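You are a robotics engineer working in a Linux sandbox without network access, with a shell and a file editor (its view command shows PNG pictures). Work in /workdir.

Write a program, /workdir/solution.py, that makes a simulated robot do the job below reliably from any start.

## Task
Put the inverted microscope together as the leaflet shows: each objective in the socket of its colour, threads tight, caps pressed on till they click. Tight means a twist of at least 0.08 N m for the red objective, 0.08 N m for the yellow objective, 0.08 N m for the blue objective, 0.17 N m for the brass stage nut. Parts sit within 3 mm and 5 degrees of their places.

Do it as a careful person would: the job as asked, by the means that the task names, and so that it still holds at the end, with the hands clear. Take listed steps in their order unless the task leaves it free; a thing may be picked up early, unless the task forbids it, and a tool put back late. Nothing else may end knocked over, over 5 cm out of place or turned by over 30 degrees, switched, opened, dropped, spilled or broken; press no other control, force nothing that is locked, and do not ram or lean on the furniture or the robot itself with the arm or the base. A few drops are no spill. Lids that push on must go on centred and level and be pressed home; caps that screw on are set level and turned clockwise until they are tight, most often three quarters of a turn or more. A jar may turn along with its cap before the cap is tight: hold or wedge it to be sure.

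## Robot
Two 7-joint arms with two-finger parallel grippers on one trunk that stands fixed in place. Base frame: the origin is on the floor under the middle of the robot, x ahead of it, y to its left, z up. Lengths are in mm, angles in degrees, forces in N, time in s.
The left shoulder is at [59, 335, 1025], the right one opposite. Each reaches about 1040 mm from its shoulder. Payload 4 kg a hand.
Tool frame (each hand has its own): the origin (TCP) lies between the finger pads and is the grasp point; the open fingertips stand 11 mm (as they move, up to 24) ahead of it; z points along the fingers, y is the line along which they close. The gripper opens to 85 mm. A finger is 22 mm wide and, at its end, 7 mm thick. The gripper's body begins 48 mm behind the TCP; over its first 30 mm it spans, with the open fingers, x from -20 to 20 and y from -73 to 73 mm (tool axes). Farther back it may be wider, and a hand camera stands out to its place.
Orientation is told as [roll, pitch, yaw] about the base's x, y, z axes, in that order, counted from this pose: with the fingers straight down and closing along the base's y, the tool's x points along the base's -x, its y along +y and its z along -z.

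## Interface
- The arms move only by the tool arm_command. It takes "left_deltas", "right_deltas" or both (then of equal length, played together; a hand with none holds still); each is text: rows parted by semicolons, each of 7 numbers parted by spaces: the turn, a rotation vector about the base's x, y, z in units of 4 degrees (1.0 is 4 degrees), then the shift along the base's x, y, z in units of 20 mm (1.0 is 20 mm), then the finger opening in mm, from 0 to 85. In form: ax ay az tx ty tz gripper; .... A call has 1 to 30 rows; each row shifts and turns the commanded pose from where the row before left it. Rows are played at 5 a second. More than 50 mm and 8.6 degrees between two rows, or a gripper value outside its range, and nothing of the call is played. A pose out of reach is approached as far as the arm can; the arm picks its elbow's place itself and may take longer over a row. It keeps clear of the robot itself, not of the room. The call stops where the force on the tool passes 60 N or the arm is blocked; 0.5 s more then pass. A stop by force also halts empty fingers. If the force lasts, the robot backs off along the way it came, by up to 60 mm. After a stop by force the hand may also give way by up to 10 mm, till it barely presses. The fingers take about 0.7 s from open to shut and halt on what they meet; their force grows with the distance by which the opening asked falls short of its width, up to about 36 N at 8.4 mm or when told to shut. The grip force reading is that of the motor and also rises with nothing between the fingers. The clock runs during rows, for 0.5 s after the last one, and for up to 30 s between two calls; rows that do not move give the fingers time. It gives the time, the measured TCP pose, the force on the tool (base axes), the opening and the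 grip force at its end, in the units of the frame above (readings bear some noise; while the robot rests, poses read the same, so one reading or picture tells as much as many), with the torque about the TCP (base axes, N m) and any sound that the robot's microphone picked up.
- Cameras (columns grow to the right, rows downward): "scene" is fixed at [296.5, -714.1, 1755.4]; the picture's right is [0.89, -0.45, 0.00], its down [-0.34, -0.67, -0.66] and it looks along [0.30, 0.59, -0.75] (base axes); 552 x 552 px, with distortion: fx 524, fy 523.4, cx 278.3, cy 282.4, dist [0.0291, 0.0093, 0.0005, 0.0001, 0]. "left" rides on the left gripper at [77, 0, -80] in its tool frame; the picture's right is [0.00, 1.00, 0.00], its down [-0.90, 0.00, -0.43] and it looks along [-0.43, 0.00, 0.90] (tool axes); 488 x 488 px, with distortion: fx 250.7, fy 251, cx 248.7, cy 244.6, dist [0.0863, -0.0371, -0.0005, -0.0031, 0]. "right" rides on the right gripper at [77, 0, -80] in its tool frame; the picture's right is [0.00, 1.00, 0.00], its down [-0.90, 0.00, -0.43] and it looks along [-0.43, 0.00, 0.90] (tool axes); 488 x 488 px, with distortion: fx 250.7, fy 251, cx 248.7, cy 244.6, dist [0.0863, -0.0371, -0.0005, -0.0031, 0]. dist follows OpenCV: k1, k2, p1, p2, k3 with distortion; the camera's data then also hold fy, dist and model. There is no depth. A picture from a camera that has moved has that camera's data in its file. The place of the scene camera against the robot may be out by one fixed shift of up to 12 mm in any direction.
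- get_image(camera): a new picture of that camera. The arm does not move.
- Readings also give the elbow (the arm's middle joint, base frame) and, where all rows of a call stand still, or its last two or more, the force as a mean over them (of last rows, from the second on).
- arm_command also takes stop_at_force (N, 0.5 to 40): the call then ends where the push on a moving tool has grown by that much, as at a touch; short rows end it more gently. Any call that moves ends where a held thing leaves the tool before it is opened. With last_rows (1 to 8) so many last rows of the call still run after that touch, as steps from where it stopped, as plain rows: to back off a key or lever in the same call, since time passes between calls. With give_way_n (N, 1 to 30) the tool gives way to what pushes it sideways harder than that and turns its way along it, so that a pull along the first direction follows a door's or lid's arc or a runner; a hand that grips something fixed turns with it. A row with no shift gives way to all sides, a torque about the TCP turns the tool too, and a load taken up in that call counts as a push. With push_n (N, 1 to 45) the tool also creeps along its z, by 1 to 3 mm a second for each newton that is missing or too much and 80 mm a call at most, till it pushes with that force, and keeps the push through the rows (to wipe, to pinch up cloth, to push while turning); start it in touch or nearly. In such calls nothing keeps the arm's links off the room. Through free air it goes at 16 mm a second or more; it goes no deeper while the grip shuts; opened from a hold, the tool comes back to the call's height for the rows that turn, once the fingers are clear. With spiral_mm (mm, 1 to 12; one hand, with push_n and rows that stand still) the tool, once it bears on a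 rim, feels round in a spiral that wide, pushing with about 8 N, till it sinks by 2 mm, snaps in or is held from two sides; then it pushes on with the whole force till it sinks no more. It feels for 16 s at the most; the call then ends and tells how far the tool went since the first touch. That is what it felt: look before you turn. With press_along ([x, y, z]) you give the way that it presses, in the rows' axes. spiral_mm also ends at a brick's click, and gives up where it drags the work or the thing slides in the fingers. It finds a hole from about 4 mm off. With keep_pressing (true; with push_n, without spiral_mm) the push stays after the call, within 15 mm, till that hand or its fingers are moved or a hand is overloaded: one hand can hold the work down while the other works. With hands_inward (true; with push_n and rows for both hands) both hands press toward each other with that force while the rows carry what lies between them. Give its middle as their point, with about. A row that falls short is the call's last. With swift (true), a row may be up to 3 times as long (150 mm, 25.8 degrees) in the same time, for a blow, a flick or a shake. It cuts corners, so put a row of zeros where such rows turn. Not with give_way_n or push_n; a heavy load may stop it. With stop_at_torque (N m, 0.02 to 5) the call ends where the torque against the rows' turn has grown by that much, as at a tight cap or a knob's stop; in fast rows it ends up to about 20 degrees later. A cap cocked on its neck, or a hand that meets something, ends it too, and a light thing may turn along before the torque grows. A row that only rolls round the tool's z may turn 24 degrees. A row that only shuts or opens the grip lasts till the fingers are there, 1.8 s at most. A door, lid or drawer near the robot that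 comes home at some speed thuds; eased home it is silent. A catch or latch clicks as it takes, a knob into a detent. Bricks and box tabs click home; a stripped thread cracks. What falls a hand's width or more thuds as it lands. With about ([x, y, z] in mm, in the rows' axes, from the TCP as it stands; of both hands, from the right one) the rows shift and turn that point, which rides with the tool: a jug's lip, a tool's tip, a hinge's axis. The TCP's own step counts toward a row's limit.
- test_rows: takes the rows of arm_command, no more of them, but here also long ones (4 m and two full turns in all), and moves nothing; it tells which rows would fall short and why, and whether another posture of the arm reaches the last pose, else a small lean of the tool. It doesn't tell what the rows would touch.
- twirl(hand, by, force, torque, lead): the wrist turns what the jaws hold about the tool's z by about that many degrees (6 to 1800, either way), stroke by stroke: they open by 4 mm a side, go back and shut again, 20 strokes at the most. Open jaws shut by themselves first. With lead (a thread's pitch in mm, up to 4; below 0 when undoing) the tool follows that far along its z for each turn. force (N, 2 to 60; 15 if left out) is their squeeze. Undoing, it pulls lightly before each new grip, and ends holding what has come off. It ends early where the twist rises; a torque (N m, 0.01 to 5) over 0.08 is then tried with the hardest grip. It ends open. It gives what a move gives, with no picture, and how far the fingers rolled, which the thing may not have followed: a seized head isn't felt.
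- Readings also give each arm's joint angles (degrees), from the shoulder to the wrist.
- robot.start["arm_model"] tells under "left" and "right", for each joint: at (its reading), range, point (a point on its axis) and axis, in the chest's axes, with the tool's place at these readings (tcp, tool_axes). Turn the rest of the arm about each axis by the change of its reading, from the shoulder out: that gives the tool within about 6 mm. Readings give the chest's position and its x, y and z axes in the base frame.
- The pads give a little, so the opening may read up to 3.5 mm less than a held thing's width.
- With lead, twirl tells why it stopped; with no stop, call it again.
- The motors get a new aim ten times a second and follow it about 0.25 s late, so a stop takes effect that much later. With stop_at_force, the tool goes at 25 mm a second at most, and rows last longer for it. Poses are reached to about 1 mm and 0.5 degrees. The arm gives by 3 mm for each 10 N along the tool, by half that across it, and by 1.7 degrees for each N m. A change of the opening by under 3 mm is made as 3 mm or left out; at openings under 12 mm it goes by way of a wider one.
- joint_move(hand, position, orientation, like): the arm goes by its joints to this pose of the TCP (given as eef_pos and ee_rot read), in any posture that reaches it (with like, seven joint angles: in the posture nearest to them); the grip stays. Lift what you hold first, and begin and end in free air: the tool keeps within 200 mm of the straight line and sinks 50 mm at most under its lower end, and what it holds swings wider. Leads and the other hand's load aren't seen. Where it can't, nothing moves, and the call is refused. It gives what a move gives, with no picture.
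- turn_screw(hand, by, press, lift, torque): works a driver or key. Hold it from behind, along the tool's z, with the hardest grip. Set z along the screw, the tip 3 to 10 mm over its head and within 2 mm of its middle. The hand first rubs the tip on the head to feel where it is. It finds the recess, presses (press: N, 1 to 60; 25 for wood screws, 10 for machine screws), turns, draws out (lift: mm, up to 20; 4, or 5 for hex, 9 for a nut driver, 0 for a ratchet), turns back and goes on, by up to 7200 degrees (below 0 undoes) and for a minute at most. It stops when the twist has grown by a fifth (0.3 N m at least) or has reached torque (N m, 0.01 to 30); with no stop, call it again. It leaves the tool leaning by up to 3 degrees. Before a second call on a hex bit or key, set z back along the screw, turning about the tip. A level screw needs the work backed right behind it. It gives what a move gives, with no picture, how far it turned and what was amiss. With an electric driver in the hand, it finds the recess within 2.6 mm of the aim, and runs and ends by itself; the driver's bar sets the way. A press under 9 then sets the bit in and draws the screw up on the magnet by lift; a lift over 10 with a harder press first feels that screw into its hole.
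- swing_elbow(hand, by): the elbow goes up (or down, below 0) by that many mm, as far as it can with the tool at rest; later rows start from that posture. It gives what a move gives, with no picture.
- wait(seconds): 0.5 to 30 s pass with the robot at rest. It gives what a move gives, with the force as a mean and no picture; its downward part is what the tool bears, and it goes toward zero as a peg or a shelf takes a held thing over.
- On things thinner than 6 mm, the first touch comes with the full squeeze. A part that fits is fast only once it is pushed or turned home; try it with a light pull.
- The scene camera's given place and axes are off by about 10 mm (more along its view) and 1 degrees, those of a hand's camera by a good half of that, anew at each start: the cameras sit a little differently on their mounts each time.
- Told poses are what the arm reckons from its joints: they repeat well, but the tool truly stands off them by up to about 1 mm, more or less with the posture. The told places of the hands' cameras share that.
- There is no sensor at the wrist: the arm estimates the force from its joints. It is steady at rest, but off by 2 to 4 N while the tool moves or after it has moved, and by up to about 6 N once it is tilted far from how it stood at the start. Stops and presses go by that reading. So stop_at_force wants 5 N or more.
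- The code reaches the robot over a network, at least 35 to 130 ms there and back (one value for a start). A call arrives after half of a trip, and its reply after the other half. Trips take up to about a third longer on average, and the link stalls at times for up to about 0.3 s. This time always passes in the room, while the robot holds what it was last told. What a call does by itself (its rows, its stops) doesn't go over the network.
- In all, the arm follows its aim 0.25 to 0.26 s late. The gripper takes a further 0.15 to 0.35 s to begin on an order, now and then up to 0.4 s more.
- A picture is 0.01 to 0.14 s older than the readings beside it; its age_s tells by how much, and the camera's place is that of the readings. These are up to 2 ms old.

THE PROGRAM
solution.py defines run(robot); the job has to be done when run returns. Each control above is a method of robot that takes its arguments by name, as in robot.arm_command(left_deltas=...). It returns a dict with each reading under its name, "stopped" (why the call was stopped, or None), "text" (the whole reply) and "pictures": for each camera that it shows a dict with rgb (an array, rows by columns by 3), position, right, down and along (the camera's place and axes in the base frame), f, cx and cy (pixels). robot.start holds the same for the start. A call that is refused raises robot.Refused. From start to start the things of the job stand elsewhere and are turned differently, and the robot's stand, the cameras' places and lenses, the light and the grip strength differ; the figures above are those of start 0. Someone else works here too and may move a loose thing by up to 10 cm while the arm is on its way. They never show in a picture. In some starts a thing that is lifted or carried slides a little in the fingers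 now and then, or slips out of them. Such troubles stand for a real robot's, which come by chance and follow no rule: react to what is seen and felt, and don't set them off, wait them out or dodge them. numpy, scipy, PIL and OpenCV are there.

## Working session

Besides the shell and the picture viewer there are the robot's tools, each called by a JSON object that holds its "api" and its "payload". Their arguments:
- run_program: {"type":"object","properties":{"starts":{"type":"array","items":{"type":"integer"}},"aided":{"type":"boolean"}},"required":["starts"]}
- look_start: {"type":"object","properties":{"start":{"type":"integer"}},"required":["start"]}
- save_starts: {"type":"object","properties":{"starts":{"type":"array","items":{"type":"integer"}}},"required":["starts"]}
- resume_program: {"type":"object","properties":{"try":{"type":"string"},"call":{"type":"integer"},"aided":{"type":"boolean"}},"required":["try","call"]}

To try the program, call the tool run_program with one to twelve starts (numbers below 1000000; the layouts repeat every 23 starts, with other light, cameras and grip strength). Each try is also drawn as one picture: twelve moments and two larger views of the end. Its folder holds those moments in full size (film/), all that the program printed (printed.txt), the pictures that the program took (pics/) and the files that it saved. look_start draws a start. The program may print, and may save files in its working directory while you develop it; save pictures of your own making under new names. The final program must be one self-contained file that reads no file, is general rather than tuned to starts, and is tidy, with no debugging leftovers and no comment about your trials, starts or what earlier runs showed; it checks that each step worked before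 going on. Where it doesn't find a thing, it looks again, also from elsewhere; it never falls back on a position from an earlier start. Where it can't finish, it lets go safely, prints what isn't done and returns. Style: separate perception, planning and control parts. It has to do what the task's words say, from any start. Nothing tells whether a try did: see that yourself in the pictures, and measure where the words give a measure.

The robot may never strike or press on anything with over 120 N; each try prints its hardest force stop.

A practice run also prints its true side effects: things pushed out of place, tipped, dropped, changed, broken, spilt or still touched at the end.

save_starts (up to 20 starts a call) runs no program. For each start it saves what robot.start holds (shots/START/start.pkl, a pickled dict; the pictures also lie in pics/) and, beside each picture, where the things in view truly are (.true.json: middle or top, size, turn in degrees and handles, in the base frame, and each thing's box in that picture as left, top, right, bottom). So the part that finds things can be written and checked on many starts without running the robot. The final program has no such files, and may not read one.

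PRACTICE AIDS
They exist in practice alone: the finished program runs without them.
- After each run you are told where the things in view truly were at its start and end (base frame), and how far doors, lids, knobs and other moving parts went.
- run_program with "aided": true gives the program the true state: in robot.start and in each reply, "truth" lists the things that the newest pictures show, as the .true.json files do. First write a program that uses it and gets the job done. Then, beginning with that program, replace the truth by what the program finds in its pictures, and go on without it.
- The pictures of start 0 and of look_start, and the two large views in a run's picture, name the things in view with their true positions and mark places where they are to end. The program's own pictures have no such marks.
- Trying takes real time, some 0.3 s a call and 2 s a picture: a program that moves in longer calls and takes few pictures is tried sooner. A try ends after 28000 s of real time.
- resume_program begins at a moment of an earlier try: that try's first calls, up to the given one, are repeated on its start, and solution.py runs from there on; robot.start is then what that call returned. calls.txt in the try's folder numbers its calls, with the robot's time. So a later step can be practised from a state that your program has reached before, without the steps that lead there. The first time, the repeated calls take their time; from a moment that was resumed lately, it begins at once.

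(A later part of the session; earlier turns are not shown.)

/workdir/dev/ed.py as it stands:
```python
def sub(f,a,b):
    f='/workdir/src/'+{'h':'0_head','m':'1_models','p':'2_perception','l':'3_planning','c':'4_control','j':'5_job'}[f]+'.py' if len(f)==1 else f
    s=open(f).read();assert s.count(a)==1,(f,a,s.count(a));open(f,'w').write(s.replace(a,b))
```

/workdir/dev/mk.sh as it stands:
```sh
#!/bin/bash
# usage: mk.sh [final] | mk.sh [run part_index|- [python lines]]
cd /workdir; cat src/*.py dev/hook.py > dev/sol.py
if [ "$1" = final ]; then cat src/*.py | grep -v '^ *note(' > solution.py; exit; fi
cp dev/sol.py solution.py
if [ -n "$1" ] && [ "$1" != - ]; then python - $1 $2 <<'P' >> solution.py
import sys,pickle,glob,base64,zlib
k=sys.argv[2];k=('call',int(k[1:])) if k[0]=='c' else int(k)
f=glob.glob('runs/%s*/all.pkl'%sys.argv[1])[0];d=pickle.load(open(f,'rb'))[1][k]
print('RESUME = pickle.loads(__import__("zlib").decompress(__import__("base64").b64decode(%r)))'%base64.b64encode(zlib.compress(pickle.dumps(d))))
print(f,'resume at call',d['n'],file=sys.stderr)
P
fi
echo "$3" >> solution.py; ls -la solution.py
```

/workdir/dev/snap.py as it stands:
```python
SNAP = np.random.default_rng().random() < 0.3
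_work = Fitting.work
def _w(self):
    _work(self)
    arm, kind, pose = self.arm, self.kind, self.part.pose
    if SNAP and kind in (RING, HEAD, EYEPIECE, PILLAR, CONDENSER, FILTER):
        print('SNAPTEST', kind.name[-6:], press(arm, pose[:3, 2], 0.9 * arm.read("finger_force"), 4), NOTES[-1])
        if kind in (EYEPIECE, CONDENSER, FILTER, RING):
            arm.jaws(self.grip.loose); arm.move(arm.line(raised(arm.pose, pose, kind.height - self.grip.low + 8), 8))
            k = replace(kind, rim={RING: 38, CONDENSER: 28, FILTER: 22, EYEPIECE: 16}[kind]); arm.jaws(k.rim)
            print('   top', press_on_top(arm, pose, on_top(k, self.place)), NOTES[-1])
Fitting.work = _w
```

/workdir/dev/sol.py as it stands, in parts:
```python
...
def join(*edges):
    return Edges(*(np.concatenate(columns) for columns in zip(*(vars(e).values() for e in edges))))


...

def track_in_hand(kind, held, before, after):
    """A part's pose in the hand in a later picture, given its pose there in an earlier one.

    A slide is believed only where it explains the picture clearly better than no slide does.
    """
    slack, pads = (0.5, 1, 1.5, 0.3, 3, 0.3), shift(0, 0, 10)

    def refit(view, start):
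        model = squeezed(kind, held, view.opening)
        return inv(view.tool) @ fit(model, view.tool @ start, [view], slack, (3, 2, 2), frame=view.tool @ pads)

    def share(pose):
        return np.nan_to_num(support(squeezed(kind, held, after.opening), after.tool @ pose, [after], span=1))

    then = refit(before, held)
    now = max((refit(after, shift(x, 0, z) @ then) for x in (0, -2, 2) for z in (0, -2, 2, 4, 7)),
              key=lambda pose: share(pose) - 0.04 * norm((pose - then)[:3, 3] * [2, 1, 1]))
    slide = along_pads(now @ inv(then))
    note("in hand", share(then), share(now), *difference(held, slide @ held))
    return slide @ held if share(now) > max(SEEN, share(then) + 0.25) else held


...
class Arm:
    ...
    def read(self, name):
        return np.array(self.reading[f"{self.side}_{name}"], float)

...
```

{"api": "run_program", "payload": {"starts": [46,47,48,49,50,51,52], "aided": true}}

```text
start 46: the program ran to its end; ended at 134 s after 54 calls; force stops 0; side effects: inv blank is still touched; picture: runs/025_start46/film.png
truly, at the start (base frame, mm): stage plate middle [681.0, 239.0, 925.0], turned -106.0 degrees; blue dish ring middle [758.0, 406.0, 908.0], turned -99.0 degrees; pink culture dish middle [802.0, 294.0, 906.0], turned -91.0 degrees; binocular head middle [535.0, -158.0, 941.0], turned -87.0 degrees; eyepiece middle [586.0, -276.0, 926.0], turned -67.0 degrees; eyepiece middle [591.0, -340.0, 926.0], turned -80.0 degrees; lamp pillar middle [734.0, -197.0, 994.0], turned -87.0 degrees; condenser middle [663.0, -305.0, 928.0], turned -88.0 degrees; green filter middle [500.0, -455.0, 906.0], turned -124.0 degrees; red objective middle [571.0, 271.0, 923.0], turned -95.0 degrees; yellow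 objective middle [567.0, 222.0, 927.0], turned -95.0 degrees; blue objective middle [576.0, 321.0, 931.0], turned -95.0 degrees; black socket stopper middle [562.0, 172.0, 916.0], turned -95.0 degrees; brass stage nut middle [581.0, 376.0, 908.0], turned -99.0 degrees; brass stage nut middle [679.0, 421.0, 908.0], turned -106.0 degrees; grey eyecup middle [512.0, -371.0, 908.0], turned -91.0 degrees
truly, at the end (base frame, mm): stage plate middle [681.0, 239.0, 925.0], turned -106.0 degrees; blue dish ring middle [758.0, 406.0, 908.0], turned -99.0 degrees; pink culture dish middle [802.0, 294.0, 906.0], turned -91.0 degrees; binocular head middle [535.0, -158.0, 941.0], turned -87.0 degrees; eyepiece middle [586.0, -276.0, 926.0], turned -67.0 degrees; eyepiece middle [591.0, -340.0, 926.0], turned -80.0 degrees; lamp pillar middle [734.0, -197.0, 994.0], turned -87.0 degrees; condenser middle [663.0, -305.0, 928.0], turned -88.0 degrees; green filter middle [500.0, -455.0, 906.0], turned -124.0 degrees; red objective middle [571.0, 271.0, 923.0], turned -95.0 degrees; yellow objective middle [567.0, 222.0, 927.0], turned -95.0 degrees; blue objective middle [576.0, 321.0, 931.0], turned -95.0 degrees; black socket stopper middle [622.0, 2.0, 1014.0], turned -105.0 degrees; brass stage nut middle [581.0, 376.0, 908.0], turned -99.0 degrees; brass stage nut middle [679.0, 421.0, 908.0], turned -106.0 degrees; grey eyecup middle [512.0, -371.0, 908.0], turned -91.0 degrees
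065, in install
    try: _install(job, part)
  File "solution.py", line 1969, in install
    next_step(shop, part).perform()
  File "solution.py", line 1833, in perform
    self.work()
  File "solution.py", line 2092, in _w
    _work(self)
  File "solution.py", line 1880, in work
    self.held = track_in_hand(self.in_hand, self.held, first_view, arm.look())
AttributeError: 'Fitting' object has no attribute 'in_hand'

start 47: the program ran to its end; ended at 127 s after 53 calls; force stops 0; side effects: inv blank is still touched; picture: runs/025_start47/film.png
truly, at the start (base frame, mm): stage plate middle [641.0, 333.0, 925.0], turned -83.0 degrees; blue dish ring middle [716.0, 532.0, 908.0], turned -118.0 degrees; pink culture dish middle [777.0, 430.0, 906.0], turned -116.0 degrees; binocular head middle [541.0, -64.0, 941.0], turned -71.0 degrees; eyepiece middle [587.0, -219.0, 926.0], turned -67.0 degrees; eyepiece middle [651.0, -292.0, 926.0], turned -88.0 degrees; lamp pillar middle [795.0, -86.0, 994.0], turned -59.0 degrees; condenser middle [670.0, -207.0, 928.0], turned -92.0 degrees; green filter middle [589.0, -276.0, 906.0], turned -92.0 degrees; red objective middle [505.0, 323.0, 923.0], turned -86.0 degrees; yellow objective middle [509.0, 273.0, 927.0], turned -86.0 degrees; blue objective middle [501.0, 373.0, 931.0], turned -86.0 degrees; black socket stopper middle [512.0, 224.0, 916.0], turned -86.0 degrees; brass stage nut middle [526.0, 535.0, 908.0], turned -106.0 degrees; brass stage nut middle [485.0, 490.0, 908.0], turned -87.0 degrees; grey eyecup middle [535.0, -277.0, 908.0], turned -105.0 degrees
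truly, at the end (base frame, mm): stage plate middle [641.0, 333.0, 925.0], turned -83.0 degrees; blue dish ring middle [716.0, 532.0, 908.0], turned -118.0 degrees; pink culture dish middle [777.0, 430.0, 906.0], turned -116.0 degrees; binocular head middle [541.0, -64.0, 941.0], turned -71.0 degrees; eyepiece middle [587.0, -219.0, 926.0], turned -67.0 degrees; eyepiece middle [651.0, -292.0, 926.0], turned -88.0 degrees; lamp pillar middle [795.0, -86.0, 994.0], turned -59.0 degrees; condenser middle [670.0, -207.0, 928.0], turned -92.0 degrees; green filter middle [589.0, -276.0, 906.0], turned -92.0 degrees; red objective middle [505.0, 323.0, 923.0], turned -86.0 degrees; yellow objective middle [509.0, 273.0, 927.0], turned -86.0 degrees; blue objective middle [501.0, 373.0, 931.0], turned -86.0 degrees; black socket stopper middle [618.0, 94.0, 1014.0], turned -86.0 degrees; brass stage nut middle [526.0, 535.0, 908.0], turned -106.0 degrees; brass stage nut middle [485.0, 490.0, 908.0], turned -87.0 degrees; grey eyecup middle [535.0, -277.0, 908.0], turned -105.0 degrees
065, in install
    try: _install(job, part)
  File "solution.py", line 1969, in install
    next_step(shop, part).perform()
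  File "solution.py", line 1833, in perform
    self.work()
  File "solution.py", line 2092, in _w
    _work(self)
  File "solution.py", line 1880, in work
    self.held = track_in_hand(self.in_hand, self.held, first_view, arm.look())
AttributeError: 'Fitting' object has no attribute 'in_hand'

start 48: the program ran to its end; ended at 130 s after 53 calls; force stops 0; side effects: inv blank is still touched; picture: runs/025_start48/film.png
truly, at the start (base frame, mm): stage plate middle [574.0, 444.0, 925.0], turned -82.0 degrees; blue dish ring middle [603.0, 638.0, 908.0], turned -88.0 degrees; pink culture dish middle [709.0, 521.0, 906.0], turned -100.0 degrees; binocular head middle [549.0, -11.0, 941.0], turned -72.0 degrees; eyepiece middle [653.0, -101.0, 926.0], turned -98.0 degrees; eyepiece middle [619.0, -161.0, 926.0], turned -79.0 degrees; lamp pillar middle [733.0, 44.0, 994.0], turned -84.0 degrees; condenser middle [740.0, -66.0, 928.0], turned -86.0 degrees; green filter middle [642.0, -227.0, 906.0], turned -107.0 degrees; red objective middle [474.0, 427.0, 923.0], turned -79.0 degrees; yellow objective middle [483.0, 378.0, 927.0], turned -79.0 degrees; blue objective middle [464.0, 476.0, 931.0], turned -79.0 degrees; black socket stopper middle [492.0, 329.0, 916.0], turned -79.0 degrees; brass stage nut middle [475.0, 630.0, 908.0], turned -67.0 degrees; brass stage nut middle [514.0, 594.0, 908.0], turned -81.0 degrees; grey eyecup middle [554.0, -164.0, 908.0], turned -88.0 degrees
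truly, at the end (base frame, mm): stage plate middle [574.0, 444.0, 925.0], turned -82.0 degrees; blue dish ring middle [603.0, 638.0, 908.0], turned -88.0 degrees; pink culture dish middle [709.0, 521.0, 906.0], turned -100.0 degrees; binocular head middle [549.0, -11.0, 941.0], turned -72.0 degrees; eyepiece middle [653.0, -101.0, 926.0], turned -98.0 degrees; eyepiece middle [619.0, -161.0, 926.0], turned -79.0 degrees; lamp pillar middle [733.0, 44.0, 994.0], turned -84.0 degrees; condenser middle [740.0, -66.0, 928.0], turned -86.0 degrees; green filter middle [642.0, -227.0, 906.0], turned -107.0 degrees; red objective middle [473.0, 428.0, 923.0], turned -79.0 degrees; yellow objective middle [483.0, 378.0, 927.0], turned -80.0 degrees; blue objective middle [464.0, 477.0, 931.0], turned -80.0 degrees; black socket stopper middle [601.0, 203.0, 1014.0], turned -99.0 degrees; brass stage nut middle [475.0, 630.0, 908.0], turned -67.0 degrees; brass stage nut middle [514.0, 594.0, 908.0], turned -81.0 degrees; grey eyecup middle [554.0, -164.0, 908.0], turned -88.0 degrees
065, in install
    try: _install(job, part)
  File "solution.py", line 1969, in install
    next_step(shop, part).perform()
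  File "solution.py", line 1833, in perform
    self.work()
  File "solution.py", line 2092, in _w
    _work(self)
  File "solution.py", line 1880, in work
    self.held = track_in_hand(self.in_hand, self.held, first_view, arm.look())
AttributeError: 'Fitting' object has no attribute 'in_hand'

start 49: the program ran to its end; ended at 131 s after 53 calls; force stops 0; side effects: inv blank is still touched; picture: runs/025_start49/film.png
truly, at the start (base frame, mm): stage plate middle [682.0, 298.0, 925.0], turned -102.0 degrees; blue dish ring middle [753.0, 444.0, 908.0], turned -118.0 degrees; pink culture dish middle [793.0, 186.0, 906.0], turned -89.0 degrees; binocular head middle [543.0, -159.0, 941.0], turned -115.0 degrees; eyepiece middle [641.0, -304.0, 926.0], turned -117.0 degrees; eyepiece middle [575.0, -300.0, 926.0], turned -80.0 degrees; lamp pillar middle [726.0, -153.0, 994.0], turned -109.0 degrees; condenser middle [725.0, -292.0, 928.0], turned -125.0 degrees; green filter middle [577.0, -436.0, 906.0], turned -76.0 degrees; red objective middle [572.0, 323.0, 923.0], turned -104.0 degrees; yellow objective middle [560.0, 274.0, 927.0], turned -104.0 degrees; blue objective middle [583.0, 371.0, 931.0], turned -104.0 degrees; black socket stopper middle [548.0, 225.0, 916.0], turned -104.0 degrees; brass stage nut middle [692.0, 489.0, 908.0], turned -89.0 degrees; brass stage nut middle [565.0, 465.0, 908.0], turned -127.0 degrees; grey eyecup middle [499.0, -322.0, 908.0], turned -80.0 degrees
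truly, at the end (base frame, mm): stage plate middle [682.0, 298.0, 925.0], turned -102.0 degrees; blue dish ring middle [753.0, 444.0, 908.0], turned -118.0 degrees; pink culture dish middle [793.0, 186.0, 906.0], turned -89.0 degrees; binocular head middle [543.0, -159.0, 941.0], turned -115.0 degrees; eyepiece middle [641.0, -304.0, 926.0], turned -117.0 degrees; eyepiece middle [575.0, -300.0, 926.0], turned -80.0 degrees; lamp pillar middle [726.0, -153.0, 994.0], turned -109.0 degrees; condenser middle [725.0, -292.0, 928.0], turned -125.0 degrees; green filter middle [577.0, -436.0, 906.0], turned -76.0 degrees; red objective middle [572.0, 323.0, 923.0], turned -104.0 degrees; yellow objective middle [560.0, 274.0, 927.0], turned -104.0 degrees; blue objective middle [584.0, 372.0, 931.0], turned -104.0 degrees; black socket stopper middle [632.0, 39.0, 1015.0], turned -83.0 degrees; brass stage nut middle [692.0, 489.0, 908.0], turned -89.0 degrees; brass stage nut middle [565.0, 465.0, 908.0], turned -127.0 degrees; grey eyecup middle [499.0, -322.0, 908.0], turned -80.0 degrees
065, in install
    try: _install(job, part)
  File "solution.py", line 1969, in install
    next_step(shop, part).perform()
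  File "solution.py", line 1833, in perform
    self.work()
  File "solution.py", line 2092, in _w
    _work(self)
  File "solution.py", line 1880, in work
    self.held = track_in_hand(self.in_hand, self.held, first_view, arm.look())
AttributeError: 'Fitting' object has no attribute 'in_hand'

start 50: the program ran to its end; ended at 126 s after 53 calls; force stops 0; side effects: inv blank is still touched; picture: runs/025_start50/film.png
truly, at the start (base frame, mm): stage plate middle [615.0, 359.0, 925.0], turned -95.0 degrees; blue dish ring middle [604.0, 593.0, 908.0], turned -45.0 degrees; pink culture dish middle [713.0, 502.0, 906.0], turned -103.0 degrees; binocular head middle [557.0, -54.0, 941.0], turned -87.0 degrees; eyepiece middle [677.0, -135.0, 926.0], turned -45.0 degrees; eyepiece middle [690.0, -205.0, 926.0], turned -98.0 degrees; lamp pillar middle [704.0, -27.0, 994.0], turned -77.0 degrees; condenser middle [784.0, -116.0, 928.0], turned -70.0 degrees; green filter middle [619.0, -298.0, 906.0], turned -53.0 degrees; red objective middle [484.0, 373.0, 923.0], turned -80.0 degrees; yellow objective middle [492.0, 324.0, 927.0], turned -80.0 degrees; blue objective middle [475.0, 422.0, 931.0], turned -80.0 degrees; black socket stopper middle [501.0, 275.0, 916.0], turned -80.0 degrees; brass stage nut middle [482.0, 599.0, 908.0], turned -108.0 degrees; brass stage nut middle [479.0, 533.0, 908.0], turned -76.0 degrees; grey eyecup middle [561.0, -221.0, 908.0], turned -69.0 degrees
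truly, at the end (base frame, mm): stage plate middle [615.0, 359.0, 925.0], turned -95.0 degrees; blue dish ring middle [604.0, 593.0, 908.0], turned -45.0 degrees; pink culture dish middle [713.0, 502.0, 906.0], turned -103.0 degrees; binocular head middle [557.0, -54.0, 941.0], turned -87.0 degrees; eyepiece middle [690.0, -205.0, 926.0], turned -98.0 degrees; lamp pillar middle [704.0, -27.0, 994.0], turned -77.0 degrees; condenser middle [784.0, -116.0, 928.0], turned -70.0 degrees; green filter middle [619.0, -298.0, 906.0], turned -53.0 degrees; red objective middle [484.0, 373.0, 923.0], turned -80.0 degrees; yellow objective middle [492.0, 324.0, 927.0], turned -80.0 degrees; blue objective middle [475.0, 423.0, 931.0], turned -80.0 degrees; black socket stopper middle [611.0, 154.0, 1014.0], turned -80.0 degrees; brass stage nut middle [482.0, 599.0, 908.0], turned -108.0 degrees; brass stage nut middle [479.0, 533.0, 908.0], turned -76.0 degrees; grey eyecup middle [561.0, -221.0, 908.0], turned -69.0 degrees; grey eyecup middle [545.0, -329.0, 908.0], turned -83.0 degrees
065, in install
    try: _install(job, part)
  File "solution.py", line 1969, in install
    next_step(shop, part).perform()
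  File "solution.py", line 1833, in perform
    self.work()
  File "solution.py", line 2092, in _w
    _work(self)
  File "solution.py", line 1880, in work
    self.held = track_in_hand(self.in_hand, self.held, first_view, arm.look())
AttributeError: 'Fitting' object has no attribute 'in_hand'

start 51: the program ran to its end; ended at 127 s after 53 calls; force stops 0; side effects: inv blank is still touched; picture: runs/025_start51/film.png
truly, at the start (base frame, mm): stage plate middle [596.0, 350.0, 925.0], turned -84.0 degrees; blue dish ring middle [683.0, 567.0, 908.0], turned -71.0 degrees; pink culture dish middle [707.0, 388.0, 906.0], turned -66.0 degrees; binocular head middle [585.0, -47.0, 941.0], turned -89.0 degrees; eyepiece middle [692.0, -200.0, 926.0], turned -77.0 degrees; eyepiece middle [637.0, -212.0, 926.0], turned -65.0 degrees; lamp pillar middle [729.0, -21.0, 994.0], turned -74.0 degrees; condenser middle [714.0, -123.0, 928.0], turned -99.0 degrees; green filter middle [676.0, -318.0, 906.0], turned -100.0 degrees; red objective middle [486.0, 357.0, 923.0], turned -85.0 degrees; yellow objective middle [490.0, 307.0, 927.0], turned -85.0 degrees; blue objective middle [481.0, 406.0, 931.0], turned -85.0 degrees; black socket stopper middle [494.0, 257.0, 916.0], turned -85.0 degrees; brass stage nut middle [461.0, 572.0, 908.0], turned -89.0 degrees; brass stage nut middle [585.0, 571.0, 908.0], turned -77.0 degrees; grey eyecup middle [575.0, -220.0, 908.0], turned -79.0 degrees
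truly, at the end (base frame, mm): stage plate middle [596.0, 350.0, 925.0], turned -84.0 degrees; blue dish ring middle [683.0, 567.0, 908.0], turned -71.0 degrees; pink culture dish middle [707.0, 388.0, 906.0], turned -66.0 degrees; binocular head middle [585.0, -47.0, 941.0], turned -89.0 degrees; eyepiece middle [692.0, -200.0, 926.0], turned -77.0 degrees; eyepiece middle [637.0, -212.0, 926.0], turned -65.0 degrees; lamp pillar middle [729.0, -21.0, 994.0], turned -74.0 degrees; condenser middle [714.0, -123.0, 928.0], turned -99.0 degrees; green filter middle [676.0, -318.0, 906.0], turned -100.0 degrees; red objective middle [486.0, 357.0, 923.0], turned -85.0 degrees; yellow objective middle [490.0, 307.0, 927.0], turned -85.0 degrees; blue objective middle [481.0, 406.0, 931.0], turned -85.0 degrees; black socket stopper middle [611.0, 156.0, 1014.0], turned -76.0 degrees; brass stage nut middle [461.0, 572.0, 908.0], turned -89.0 degrees; brass stage nut middle [585.0, 571.0, 908.0], turned -77.0 degrees; grey eyecup middle [575.0, -220.0, 908.0], turned -79.0 degrees
065, in install
    try: _install(job, part)
  File "solution.py", line 1969, in install
    next_step(shop, part).perform()
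  File "solution.py", line 1833, in perform
    self.work()
  File "solution.py", line 2092, in _w
    _work(self)
  File "solution.py", line 1880, in work
    self.held = track_in_hand(self.in_hand, self.held, first_view, arm.look())
AttributeError: 'Fitting' object has no attribute 'in_hand'

start 52: the program ran to its end; ended at 125 s after 53 calls; force stops 0; side effects: inv blank is still touched; picture: runs/025_start52/film.png
truly, at the start (base frame, mm): stage plate middle [596.0, 386.0, 925.0], turned -86.0 degrees; blue dish ring middle [585.0, 561.0, 908.0], turned -60.0 degrees; pink culture dish middle [684.0, 527.0, 906.0], turned -73.0 degrees; binocular head middle [530.0, -29.0, 941.0], turned -83.0 degrees; eyepiece middle [599.0, -125.0, 926.0], turned -104.0 degrees; eyepiece middle [598.0, -203.0, 926.0], turned -102.0 degrees; lamp pillar middle [697.0, -33.0, 994.0], turned -80.0 degrees; condenser middle [747.0, -127.0, 928.0], turned -116.0 degrees; green filter middle [644.0, -308.0, 906.0], turned -83.0 degrees; red objective middle [488.0, 397.0, 923.0], turned -80.0 degrees; yellow objective middle [497.0, 348.0, 927.0], turned -80.0 degrees; blue objective middle [480.0, 447.0, 931.0], turned -80.0 degrees; black socket stopper middle [506.0, 299.0, 916.0], turned -80.0 degrees; brass stage nut middle [564.0, 645.0, 908.0], turned -58.0 degrees; brass stage nut middle [462.0, 562.0, 908.0], turned -96.0 degrees; grey eyecup middle [521.0, -210.0, 908.0], turned -69.0 degrees
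truly, at the end (base frame, mm): stage plate middle [596.0, 386.0, 925.0], turned -86.0 degrees; blue dish ring middle [585.0, 561.0, 908.0], turned -60.0 degrees; pink culture dish middle [684.0, 527.0, 906.0], turned -73.0 degrees; binocular head middle [530.0, -29.0, 941.0], turned -83.0 degrees; eyepiece middle [599.0, -125.0, 926.0], turned -104.0 degrees; eyepiece middle [598.0, -203.0, 926.0], turned -102.0 degrees; lamp pillar middle [697.0, -33.0, 994.0], turned -80.0 degrees; condenser middle [747.0, -127.0, 928.0], turned -116.0 degrees; green filter middle [644.0, -308.0, 906.0], turned -83.0 degrees; red objective middle [488.0, 397.0, 923.0], turned -80.0 degrees; yellow objective middle [497.0, 348.0, 927.0], turned -80.0 degrees; blue objective middle [480.0, 447.0, 931.0], turned -80.0 degrees; black socket stopper middle [599.0, 165.0, 1014.0], turned -80.0 degrees; brass stage nut middle [564.0, 645.0, 908.0], turned -58.0 degrees; brass stage nut middle [462.0, 562.0, 908.0], turned -96.0 degrees; grey eyecup middle [521.0, -210.0, 908.0], turned -69.0 degrees
065, in install
    try: _install(job, part)
  File "solution.py", line 1969, in install
    next_step(shop, part).perform()
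  File "solution.py", line 1833, in perform
    self.work()
  File "solution.py", line 2092, in _w
    _work(self)
  File "solution.py", line 1880, in work
    self.held = track_in_hand(self.in_hand, self.held, first_view, arm.look())
AttributeError: 'Fitting' object has no attribute 'in_hand'
```

```bash
cd /workdir/dev && PYTHONPATH=. python - <<'E'
from ed import *
sub('j','track_in_hand(self.in_hand,','track_in_hand(kind,')
E
cat > lint.py <<'E'
import ast,symtable,builtins,glob,sys,re,numpy as np,cv2,itertools
from scipy.spatial.transform import Rotation
src=''.join(open(f).read() for f in sorted(glob.glob('/workdir/src/*.py')))
fin=''.join(l for l in src.splitlines(1) if not re.match(r' *note\(',l))
for s in (src,fin):
    T=ast.parse(s);top=symtable.symtable(s,'s','exec');G={x.get_name() for x in top.get_symbols() if x.is_assigned() or x.is_imported()}|set(dir(builtins))|({'note'} if s is src else set())
    def walk(t):
        for x in t.get_symbols():
            if x.is_global() and x.is_referenced() and x.get_name() not in G: print('undefined',x.get_name(),'in',t.get_name())
        for c in t.get_children(): walk(c)
    walk(top)
    D={n.attr for n in ast.walk(T) if isinstance(n,ast.Attribute) and isinstance(n.ctx,ast.Store)}|{n.name for n in ast.walk(T) if isinstance(n,ast.FunctionDef)}|{n.target.id for n in ast.walk(T) if isinstance(n,ast.AnnAssign)}
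    K=set().union(*map(dir,(np,np.ndarray,np.linalg,np.random,np.random.Generator,cv2,itertools,Rotation,list,dict,str,set)))|{'start','Refused','get_image','arm_command','joint_move','equations','exception','wait'}
    for n in ast.walk(T):
        if isinstance(n,ast.Attribute) and n.attr not in D|K: print('attribute',n.attr,n.lineno)
    F={n.name:n for n in T.body if isinstance(n,ast.FunctionDef)}
    M={}
    for c in T.body:
        if isinstance(c,ast.ClassDef):
            for n in c.body:
                if isinstance(n,ast.FunctionDef): M.setdefault(n.name,[]).append(n)
    for n in ast.walk(T):
        if isinstance(n,ast.Call) and not any(isinstance(a,ast.Starred) for a in n.args):
            C=[(F[n.func.id],0)] if isinstance(n.func,ast.Name) and n.func.id in F else [(m,1) for m in M.get(n.func.attr,[])] if isinstance(n.func,ast.Attribute) and n.func.attr not in K else []
            k=len(n.args)+len(n.keywords)
            if C and not any(len(f.args.args)-len(f.args.defaults)-o<=k and (f.args.vararg or f.args.kwarg or k<=len(f.args.args)-o) for f,o in C): print('arity',C[0][0].name,n.lineno)
if len(sys.argv)>1:
    W=re.findall(r'\w+',fin)
    print('once',[g for g in (G|D)-set(dir(builtins)) if W.count(g)==1])
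    for f in ast.walk(T):
        if isinstance(f,ast.FunctionDef):
            N=[n for n in ast.walk(f) if isinstance(n,ast.Name)];u=({n.id for n in N if isinstance(n.ctx,ast.Store)}|{a.arg for a in f.args.args})-{n.id for n in N if isinstance(n.ctx,ast.Load)}-{'_','self'}
            if u: print('unused',f.name,u)
    print('long',[i+1 for i,l in enumerate(fin.splitlines()) if len(l)>120])
E
sed -i 's#^cd /workdir; cat src#cd /workdir; python dev/lint.py; cat src#' mk.sh; python lint.py all; rm -rf ../runs/025*; ./mk.sh - - "$(cat snap.py)"
```

```text
arity at 737
arity at 737
once ['__getitem__', '__len__', 'run']
long [273, 835]
arity at 737
arity at 737
-rw-r--r-- 1 agent agent 108083 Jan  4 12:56 solution.py
```

{"api": "run_program", "payload": {"starts": [46,47,48,49,50,51,52], "aided": true}}

```text
start 46: the program ran to its end; ended at 1576 s after 670 calls; force stops 0; side effects: none; picture: runs/026_start46/film.png
truly, at the start (base frame, mm): stage plate middle [681.0, 239.0, 925.0], turned -106.0 degrees; blue dish ring middle [758.0, 406.0, 908.0], turned -99.0 degrees; pink culture dish middle [802.0, 294.0, 906.0], turned -91.0 degrees; binocular head middle [535.0, -158.0, 941.0], turned -87.0 degrees; eyepiece middle [586.0, -276.0, 926.0], turned -67.0 degrees; eyepiece middle [591.0, -340.0, 926.0], turned -80.0 degrees; lamp pillar middle [734.0, -197.0, 994.0], turned -87.0 degrees; condenser middle [663.0, -305.0, 928.0], turned -88.0 degrees; green filter middle [500.0, -455.0, 906.0], turned -124.0 degrees; red objective middle [571.0, 271.0, 923.0], turned -95.0 degrees; yellow objective middle [567.0, 222.0, 927.0], turned -95.0 degrees; blue objective middle [576.0, 321.0, 931.0], turned -95.0 degrees; black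 socket stopper middle [562.0, 172.0, 916.0], turned -95.0 degrees; brass stage nut middle [581.0, 376.0, 908.0], turned -99.0 degrees; brass stage nut middle [679.0, 421.0, 908.0], turned -106.0 degrees; grey eyecup middle [512.0, -371.0, 908.0], turned -91.0 degrees
truly, at the end (base frame, mm): stage plate middle [687.0, -8.0, 1039.0], turned -99.0 degrees; blue dish ring middle [687.0, -8.0, 1039.0], turned -130.0 degrees; pink culture dish middle [687.0, -8.0, 1049.0], turned -111.0 degrees; binocular head middle [533.0, 17.0, 1037.0], turned -99.0 degrees; eyepiece middle [493.0, -8.0, 1071.0], turned -56.0 degrees; eyepiece middle [503.0, 53.0, 1071.0], turned -64.0 degrees; lamp pillar middle [729.0, -15.0, 1054.0], turned -99.0 degrees; condenser middle [685.0, -8.0, 1133.0], turned -79.0 degrees; black socket stopper middle [621.0, 2.0, 982.0], turned -105.0 degrees; brass stage nut middle [698.0, 61.0, 1044.0], turned -164.0 degrees; brass stage nut middle [675.0, -77.0, 1044.0], turned -112.0 degrees; grey eyecup middle [476.0, -6.0, 1092.0], turned -77.0 degrees; grey eyecup middle [486.0, 56.0, 1092.0], turned -88.0 degrees; red port cap middle [559.0, 13.0, 1056.0], turned -82.0 degrees; lamp house middle [684.0, -8.0, 1181.0], turned -72.0 degrees; lens holder middle [569.0, 246.0, 905.0], turned -95.0 degrees
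lamp house: the right arm was stopped: stopped in row 1 (right hand): the held thing left the tool; the commanded pose is now the measured one
The microscope is assembled.

start 47: the program ran to its end; ended at 1617 s after 670 calls; force stops 0; side effects: none; picture: runs/026_start47/film.png
truly, at the start (base frame, mm): stage plate middle [641.0, 333.0, 925.0], turned -83.0 degrees; blue dish ring middle [716.0, 532.0, 908.0], turned -118.0 degrees; pink culture dish middle [777.0, 430.0, 906.0], turned -116.0 degrees; binocular head middle [541.0, -64.0, 941.0], turned -71.0 degrees; eyepiece middle [587.0, -219.0, 926.0], turned -67.0 degrees; eyepiece middle [651.0, -292.0, 926.0], turned -88.0 degrees; lamp pillar middle [795.0, -86.0, 994.0], turned -59.0 degrees; condenser middle [670.0, -207.0, 928.0], turned -92.0 degrees; green filter middle [589.0, -276.0, 906.0], turned -92.0 degrees; red objective middle [505.0, 323.0, 923.0], turned -86.0 degrees; yellow objective middle [509.0, 273.0, 927.0], turned -86.0 degrees; blue objective middle [501.0, 373.0, 931.0], turned -86.0 degrees; black socket stopper middle [512.0, 224.0, 916.0], turned -86.0 degrees; brass stage nut middle [526.0, 535.0, 908.0], turned -106.0 degrees; brass stage nut middle [485.0, 490.0, 908.0], turned -87.0 degrees; grey eyecup middle [535.0, -277.0, 908.0], turned -105.0 degrees
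truly, at the end (base frame, mm): stage plate middle [684.0, 94.0, 1039.0], turned -89.0 degrees; blue dish ring middle [683.0, 95.0, 1039.0], turned -148.0 degrees; binocular head middle [528.0, 92.0, 1037.0], turned -88.0 degrees; eyepiece middle [494.0, 60.0, 1071.0], turned -51.0 degrees; eyepiece middle [492.0, 122.0, 1071.0], turned -70.0 degrees; lamp pillar middle [727.0, 95.0, 1054.0], turned -89.0 degrees; condenser middle [683.0, 95.0, 1133.0], turned -84.0 degrees; green filter middle [683.0, 95.0, 1164.0], turned -74.0 degrees; black socket stopper middle [618.0, 94.0, 982.0], turned -86.0 degrees; brass stage nut middle [685.0, 25.0, 1044.0], turned -116.0 degrees; brass stage nut middle [683.0, 165.0, 1044.0], turned -82.0 degrees; grey eyecup middle [474.0, 122.0, 1092.0], turned -83.0 degrees; grey eyecup middle [476.0, 60.0, 1092.0], turned -31.0 degrees; red port cap middle [554.0, 93.0, 1056.0], turned -74.0 degrees; lamp house middle [683.0, 95.0, 1181.0], turned -80.0 degrees; lens holder middle [506.0, 298.0, 905.0], turned -86.0 degrees
eyepiece: it is no longer where it was
The microscope is assembled.

start 48: the program ran to its end; ended at 1578 s after 618 calls; force stops 0; side effects: none; picture: runs/026_start48/film.png
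truly, at the start (base frame, mm): stage plate middle [574.0, 444.0, 925.0], turned -82.0 degrees; blue dish ring middle [603.0, 638.0, 908.0], turned -88.0 degrees; pink culture dish middle [709.0, 521.0, 906.0], turned -100.0 degrees; binocular head middle [549.0, -11.0, 941.0], turned -72.0 degrees; eyepiece middle [653.0, -101.0, 926.0], turned -98.0 degrees; eyepiece middle [619.0, -161.0, 926.0], turned -79.0 degrees; lamp pillar middle [733.0, 44.0, 994.0], turned -84.0 degrees; condenser middle [740.0, -66.0, 928.0], turned -86.0 degrees; green filter middle [642.0, -227.0, 906.0], turned -107.0 degrees; red objective middle [474.0, 427.0, 923.0], turned -79.0 degrees; yellow objective middle [483.0, 378.0, 927.0], turned -79.0 degrees; blue objective middle [464.0, 476.0, 931.0], turned -79.0 degrees; black socket stopper middle [492.0, 329.0, 916.0], turned -79.0 degrees; brass stage nut middle [475.0, 630.0, 908.0], turned -67.0 degrees; brass stage nut middle [514.0, 594.0, 908.0], turned -81.0 degrees; grey eyecup middle [554.0, -164.0, 908.0], turned -88.0 degrees
truly, at the end (base frame, mm): stage plate middle [665.0, 216.0, 1039.0], turned -79.0 degrees; blue dish ring middle [664.0, 217.0, 1039.0], turned -126.0 degrees; pink culture dish middle [663.0, 217.0, 1049.0], turned -94.0 degrees; binocular head middle [512.0, 187.0, 1037.0], turned -79.0 degrees; eyepiece middle [484.0, 150.0, 1071.0], turned -86.0 degrees; eyepiece middle [472.0, 210.0, 1071.0], turned -62.0 degrees; lamp pillar middle [708.0, 225.0, 1054.0], turned -79.0 degrees; condenser middle [664.0, 217.0, 1133.0], turned -76.0 degrees; black socket stopper middle [601.0, 203.0, 982.0], turned -100.0 degrees; brass stage nut middle [679.0, 147.0, 1044.0], turned -39.0 degrees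; brass stage nut middle [652.0, 285.0, 1044.0], turned -118.0 degrees; grey eyecup middle [455.0, 207.0, 1092.0], turned -68.0 degrees; grey eyecup middle [467.0, 146.0, 1092.0], turned -60.0 degrees; red port cap middle [538.0, 192.0, 1056.0], turned -55.0 degrees; lamp house middle [663.0, 216.0, 1181.0], turned -57.0 degrees; lens holder middle [478.0, 403.0, 905.0], turned -79.0 degrees
pink culture dish: there is no clear way for the left hand
The microscope is assembled.

start 49: the program ran to its end; ended at 1720 s after 724 calls; force stops 0; side effects: none; picture: runs/026_start49/film.png
truly, at the start (base frame, mm): stage plate middle [682.0, 298.0, 925.0], turned -102.0 degrees; blue dish ring middle [753.0, 444.0, 908.0], turned -118.0 degrees; pink culture dish middle [793.0, 186.0, 906.0], turned -89.0 degrees; binocular head middle [543.0, -159.0, 941.0], turned -115.0 degrees; eyepiece middle [641.0, -304.0, 926.0], turned -117.0 degrees; eyepiece middle [575.0, -300.0, 926.0], turned -80.0 degrees; lamp pillar middle [726.0, -153.0, 994.0], turned -109.0 degrees; condenser middle [725.0, -292.0, 928.0], turned -125.0 degrees; green filter middle [577.0, -436.0, 906.0], turned -76.0 degrees; red objective middle [572.0, 323.0, 923.0], turned -104.0 degrees; yellow objective middle [560.0, 274.0, 927.0], turned -104.0 degrees; blue objective middle [583.0, 371.0, 931.0], turned -104.0 degrees; black socket stopper middle [548.0, 225.0, 916.0], turned -104.0 degrees; brass stage nut middle [692.0, 489.0, 908.0], turned -89.0 degrees; brass stage nut middle [565.0, 465.0, 908.0], turned -127.0 degrees; grey eyecup middle [499.0, -322.0, 908.0], turned -80.0 degrees
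truly, at the end (base frame, mm): stage plate middle [698.0, 32.0, 1039.0], turned -97.0 degrees; blue dish ring middle [698.0, 32.0, 1039.0], turned -139.0 degrees; pink culture dish middle [698.0, 32.0, 1049.0], turned -69.0 degrees; binocular head middle [543.0, 48.0, 1037.0], turned -95.0 degrees; eyepiece middle [505.0, 20.0, 1071.0], turned -77.0 degrees; eyepiece middle [511.0, 82.0, 1071.0], turned -46.0 degrees; lamp pillar middle [741.0, 26.0, 1054.0], turned -96.0 degrees; condenser middle [697.0, 31.0, 1133.0], turned -104.0 degrees; black socket stopper middle [633.0, 38.0, 982.0], turned -114.0 degrees; brass stage nut middle [706.0, 101.0, 1044.0], turned -95.0 degrees; brass stage nut middle [691.0, -39.0, 1044.0], turned -142.0 degrees; grey eyecup middle [493.0, 83.0, 1092.0], turned -64.0 degrees; grey eyecup middle [487.0, 22.0, 1092.0], turned -94.0 degrees; red port cap middle [569.0, 45.0, 1056.0], turned -88.0 degrees; lamp house middle [697.0, 31.0, 1181.0], turned -60.0 degrees; lens holder middle [566.0, 298.0, 905.0], turned -104.0 degrees
The microscope is assembled.

start 50: the program ran to its end; ended at 1852 s after 773 calls; force stops 0; side effects: none; picture: runs/026_start50/film.png
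truly, at the start (base frame, mm): stage plate middle [615.0, 359.0, 925.0], turned -95.0 degrees; blue dish ring middle [604.0, 593.0, 908.0], turned -45.0 degrees; pink culture dish middle [713.0, 502.0, 906.0], turned -103.0 degrees; binocular head middle [557.0, -54.0, 941.0], turned -87.0 degrees; eyepiece middle [677.0, -135.0, 926.0], turned -45.0 degrees; eyepiece middle [690.0, -205.0, 926.0], turned -98.0 degrees; lamp pillar middle [704.0, -27.0, 994.0], turned -77.0 degrees; condenser middle [784.0, -116.0, 928.0], turned -70.0 degrees; green filter middle [619.0, -298.0, 906.0], turned -53.0 degrees; red objective middle [484.0, 373.0, 923.0], turned -80.0 degrees; yellow objective middle [492.0, 324.0, 927.0], turned -80.0 degrees; blue objective middle [475.0, 422.0, 931.0], turned -80.0 degrees; black socket stopper middle [501.0, 275.0, 916.0], turned -80.0 degrees; brass stage nut middle [482.0, 599.0, 908.0], turned -108.0 degrees; brass stage nut middle [479.0, 533.0, 908.0], turned -76.0 degrees; grey eyecup middle [561.0, -221.0, 908.0], turned -69.0 degrees
truly, at the end (base frame, mm): stage plate middle [678.0, 160.0, 1039.0], turned -84.0 degrees; blue dish ring middle [678.0, 160.0, 1039.0], turned -85.0 degrees; pink culture dish middle [678.0, 161.0, 1049.0], turned -123.0 degrees; binocular head middle [523.0, 144.0, 1037.0], turned -84.0 degrees; eyepiece middle [491.0, 109.0, 1071.0], turned -44.0 degrees; eyepiece middle [485.0, 171.0, 1071.0], turned -79.0 degrees; lamp pillar middle [721.0, 164.0, 1054.0], turned -84.0 degrees; condenser middle [676.0, 159.0, 1133.0], turned 118.0 degrees; green filter middle [676.0, 159.0, 1164.0], turned -52.0 degrees; black socket stopper middle [612.0, 153.0, 982.0], turned -80.0 degrees; brass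 stage nut middle [685.0, 90.0, 1044.0], turned -116.0 degrees; brass stage nut middle [671.0, 229.0, 1044.0], turned -92.0 degrees; grey eyecup middle [473.0, 107.0, 1092.0], turned -56.0 degrees; grey eyecup middle [467.0, 169.0, 1092.0], turned -49.0 degrees; red port cap middle [549.0, 146.0, 1056.0], turned -77.0 degrees; lamp house middle [676.0, 159.0, 1181.0], turned -53.0 degrees
condenser: the left arm was stopped: stopped in row 9 (left hand): the held thing left the tool; the commanded pose is now the measured one
condenser: the fingers did not close on it
green filter: the left arm was stopped: stopped in row 30 (left hand): the held thing left the tool; the commanded pose is now the measured one
The microscope is assembled.

start 51: the program ran to its end; ended at 1534 s after 615 calls; force stops 0; side effects: none; picture: runs/026_start51/film.png
truly, at the start (base frame, mm): stage plate middle [596.0, 350.0, 925.0], turned -84.0 degrees; blue dish ring middle [683.0, 567.0, 908.0], turned -71.0 degrees; pink culture dish middle [707.0, 388.0, 906.0], turned -66.0 degrees; binocular head middle [585.0, -47.0, 941.0], turned -89.0 degrees; eyepiece middle [692.0, -200.0, 926.0], turned -77.0 degrees; eyepiece middle [637.0, -212.0, 926.0], turned -65.0 degrees; lamp pillar middle [729.0, -21.0, 994.0], turned -74.0 degrees; condenser middle [714.0, -123.0, 928.0], turned -99.0 degrees; green filter middle [676.0, -318.0, 906.0], turned -100.0 degrees; red objective middle [486.0, 357.0, 923.0], turned -85.0 degrees; yellow objective middle [490.0, 307.0, 927.0], turned -85.0 degrees; blue objective middle [481.0, 406.0, 931.0], turned -85.0 degrees; black socket stopper middle [494.0, 257.0, 916.0], turned -85.0 degrees; brass stage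 nut middle [461.0, 572.0, 908.0], turned -89.0 degrees; brass stage nut middle [585.0, 571.0, 908.0], turned -77.0 degrees; grey eyecup middle [575.0, -220.0, 908.0], turned -79.0 degrees
truly, at the end (base frame, mm): stage plate middle [677.0, 162.0, 1039.0], turned -83.0 degrees; blue dish ring middle [677.0, 163.0, 1039.0], turned -101.0 degrees; pink culture dish middle [678.0, 162.0, 1049.0], turned -75.0 degrees; binocular head middle [522.0, 144.0, 1037.0], turned -82.0 degrees; eyepiece middle [491.0, 108.0, 1071.0], turned -59.0 degrees; eyepiece middle [483.0, 170.0, 1071.0], turned -26.0 degrees; lamp pillar middle [720.0, 168.0, 1054.0], turned -83.0 degrees; condenser middle [675.0, 163.0, 1133.0], turned -89.0 degrees; black socket stopper middle [612.0, 155.0, 982.0], turned -75.0 degrees; brass stage nut middle [669.0, 232.0, 1044.0], turned -92.0 degrees; brass stage nut middle [685.0, 93.0, 1044.0], turned -85.0 degrees; grey eyecup middle [466.0, 168.0, 1092.0], turned -64.0 degrees; grey eyecup middle [474.0, 106.0, 1092.0], turned -56.0 degrees; red port cap middle [548.0, 147.0, 1056.0], turned -60.0 degrees; lamp house middle [675.0, 163.0, 1181.0], turned -55.0 degrees; lens holder middle [488.0, 331.0, 905.0], turned -85.0 degrees
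The microscope is assembled.

start 52: the program ran to its end; ended at 1436 s after 594 calls; force stops 0; side effects: none; picture: runs/026_start52/film.png
truly, at the start (base frame, mm): stage plate middle [596.0, 386.0, 925.0], turned -86.0 degrees; blue dish ring middle [585.0, 561.0, 908.0], turned -60.0 degrees; pink culture dish middle [684.0, 527.0, 906.0], turned -73.0 degrees; binocular head middle [530.0, -29.0, 941.0], turned -83.0 degrees; eyepiece middle [599.0, -125.0, 926.0], turned -104.0 degrees; eyepiece middle [598.0, -203.0, 926.0], turned -102.0 degrees; lamp pillar middle [697.0, -33.0, 994.0], turned -80.0 degrees; condenser middle [747.0, -127.0, 928.0], turned -116.0 degrees; green filter middle [644.0, -308.0, 906.0], turned -83.0 degrees; red objective middle [488.0, 397.0, 923.0], turned -80.0 degrees; yellow objective middle [497.0, 348.0, 927.0], turned -80.0 degrees; blue objective middle [480.0, 447.0, 931.0], turned -80.0 degrees; black socket stopper middle [506.0, 299.0, 916.0], turned -80.0 degrees; brass stage nut middle [564.0, 645.0, 908.0], turned -58.0 degrees; brass stage nut middle [462.0, 562.0, 908.0], turned -96.0 degrees; grey eyecup middle [521.0, -210.0, 908.0], turned -69.0 degrees
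truly, at the end (base frame, mm): stage plate middle [665.0, 173.0, 1039.0], turned -84.0 degrees; blue dish ring middle [665.0, 173.0, 1039.0], turned -90.0 degrees; pink culture dish middle [665.0, 173.0, 1049.0], turned -102.0 degrees; binocular head middle [510.0, 157.0, 1037.0], turned -84.0 degrees; eyepiece middle [479.0, 123.0, 1071.0], turned -76.0 degrees; eyepiece middle [472.0, 185.0, 1071.0], turned -82.0 degrees; lamp pillar middle [709.0, 178.0, 1054.0], turned -84.0 degrees; condenser middle [664.0, 173.0, 1133.0], turned -96.0 degrees; black socket stopper middle [600.0, 166.0, 982.0], turned -80.0 degrees; brass stage nut middle [673.0, 104.0, 1044.0], turned -65.0 degrees; brass stage nut middle [658.0, 243.0, 1044.0], turned -122.0 degrees; grey eyecup middle [455.0, 183.0, 1092.0], turned -76.0 degrees; grey eyecup middle [461.0, 121.0, 1092.0], turned -65.0 degrees; red port cap middle [537.0, 160.0, 1056.0], turned -46.0 degrees; lamp house middle [663.0, 173.0, 1181.0], turned -42.0 degrees; lens holder middle [493.0, 373.0, 905.0], turned -80.0 degrees
The microscope is assembled.
```

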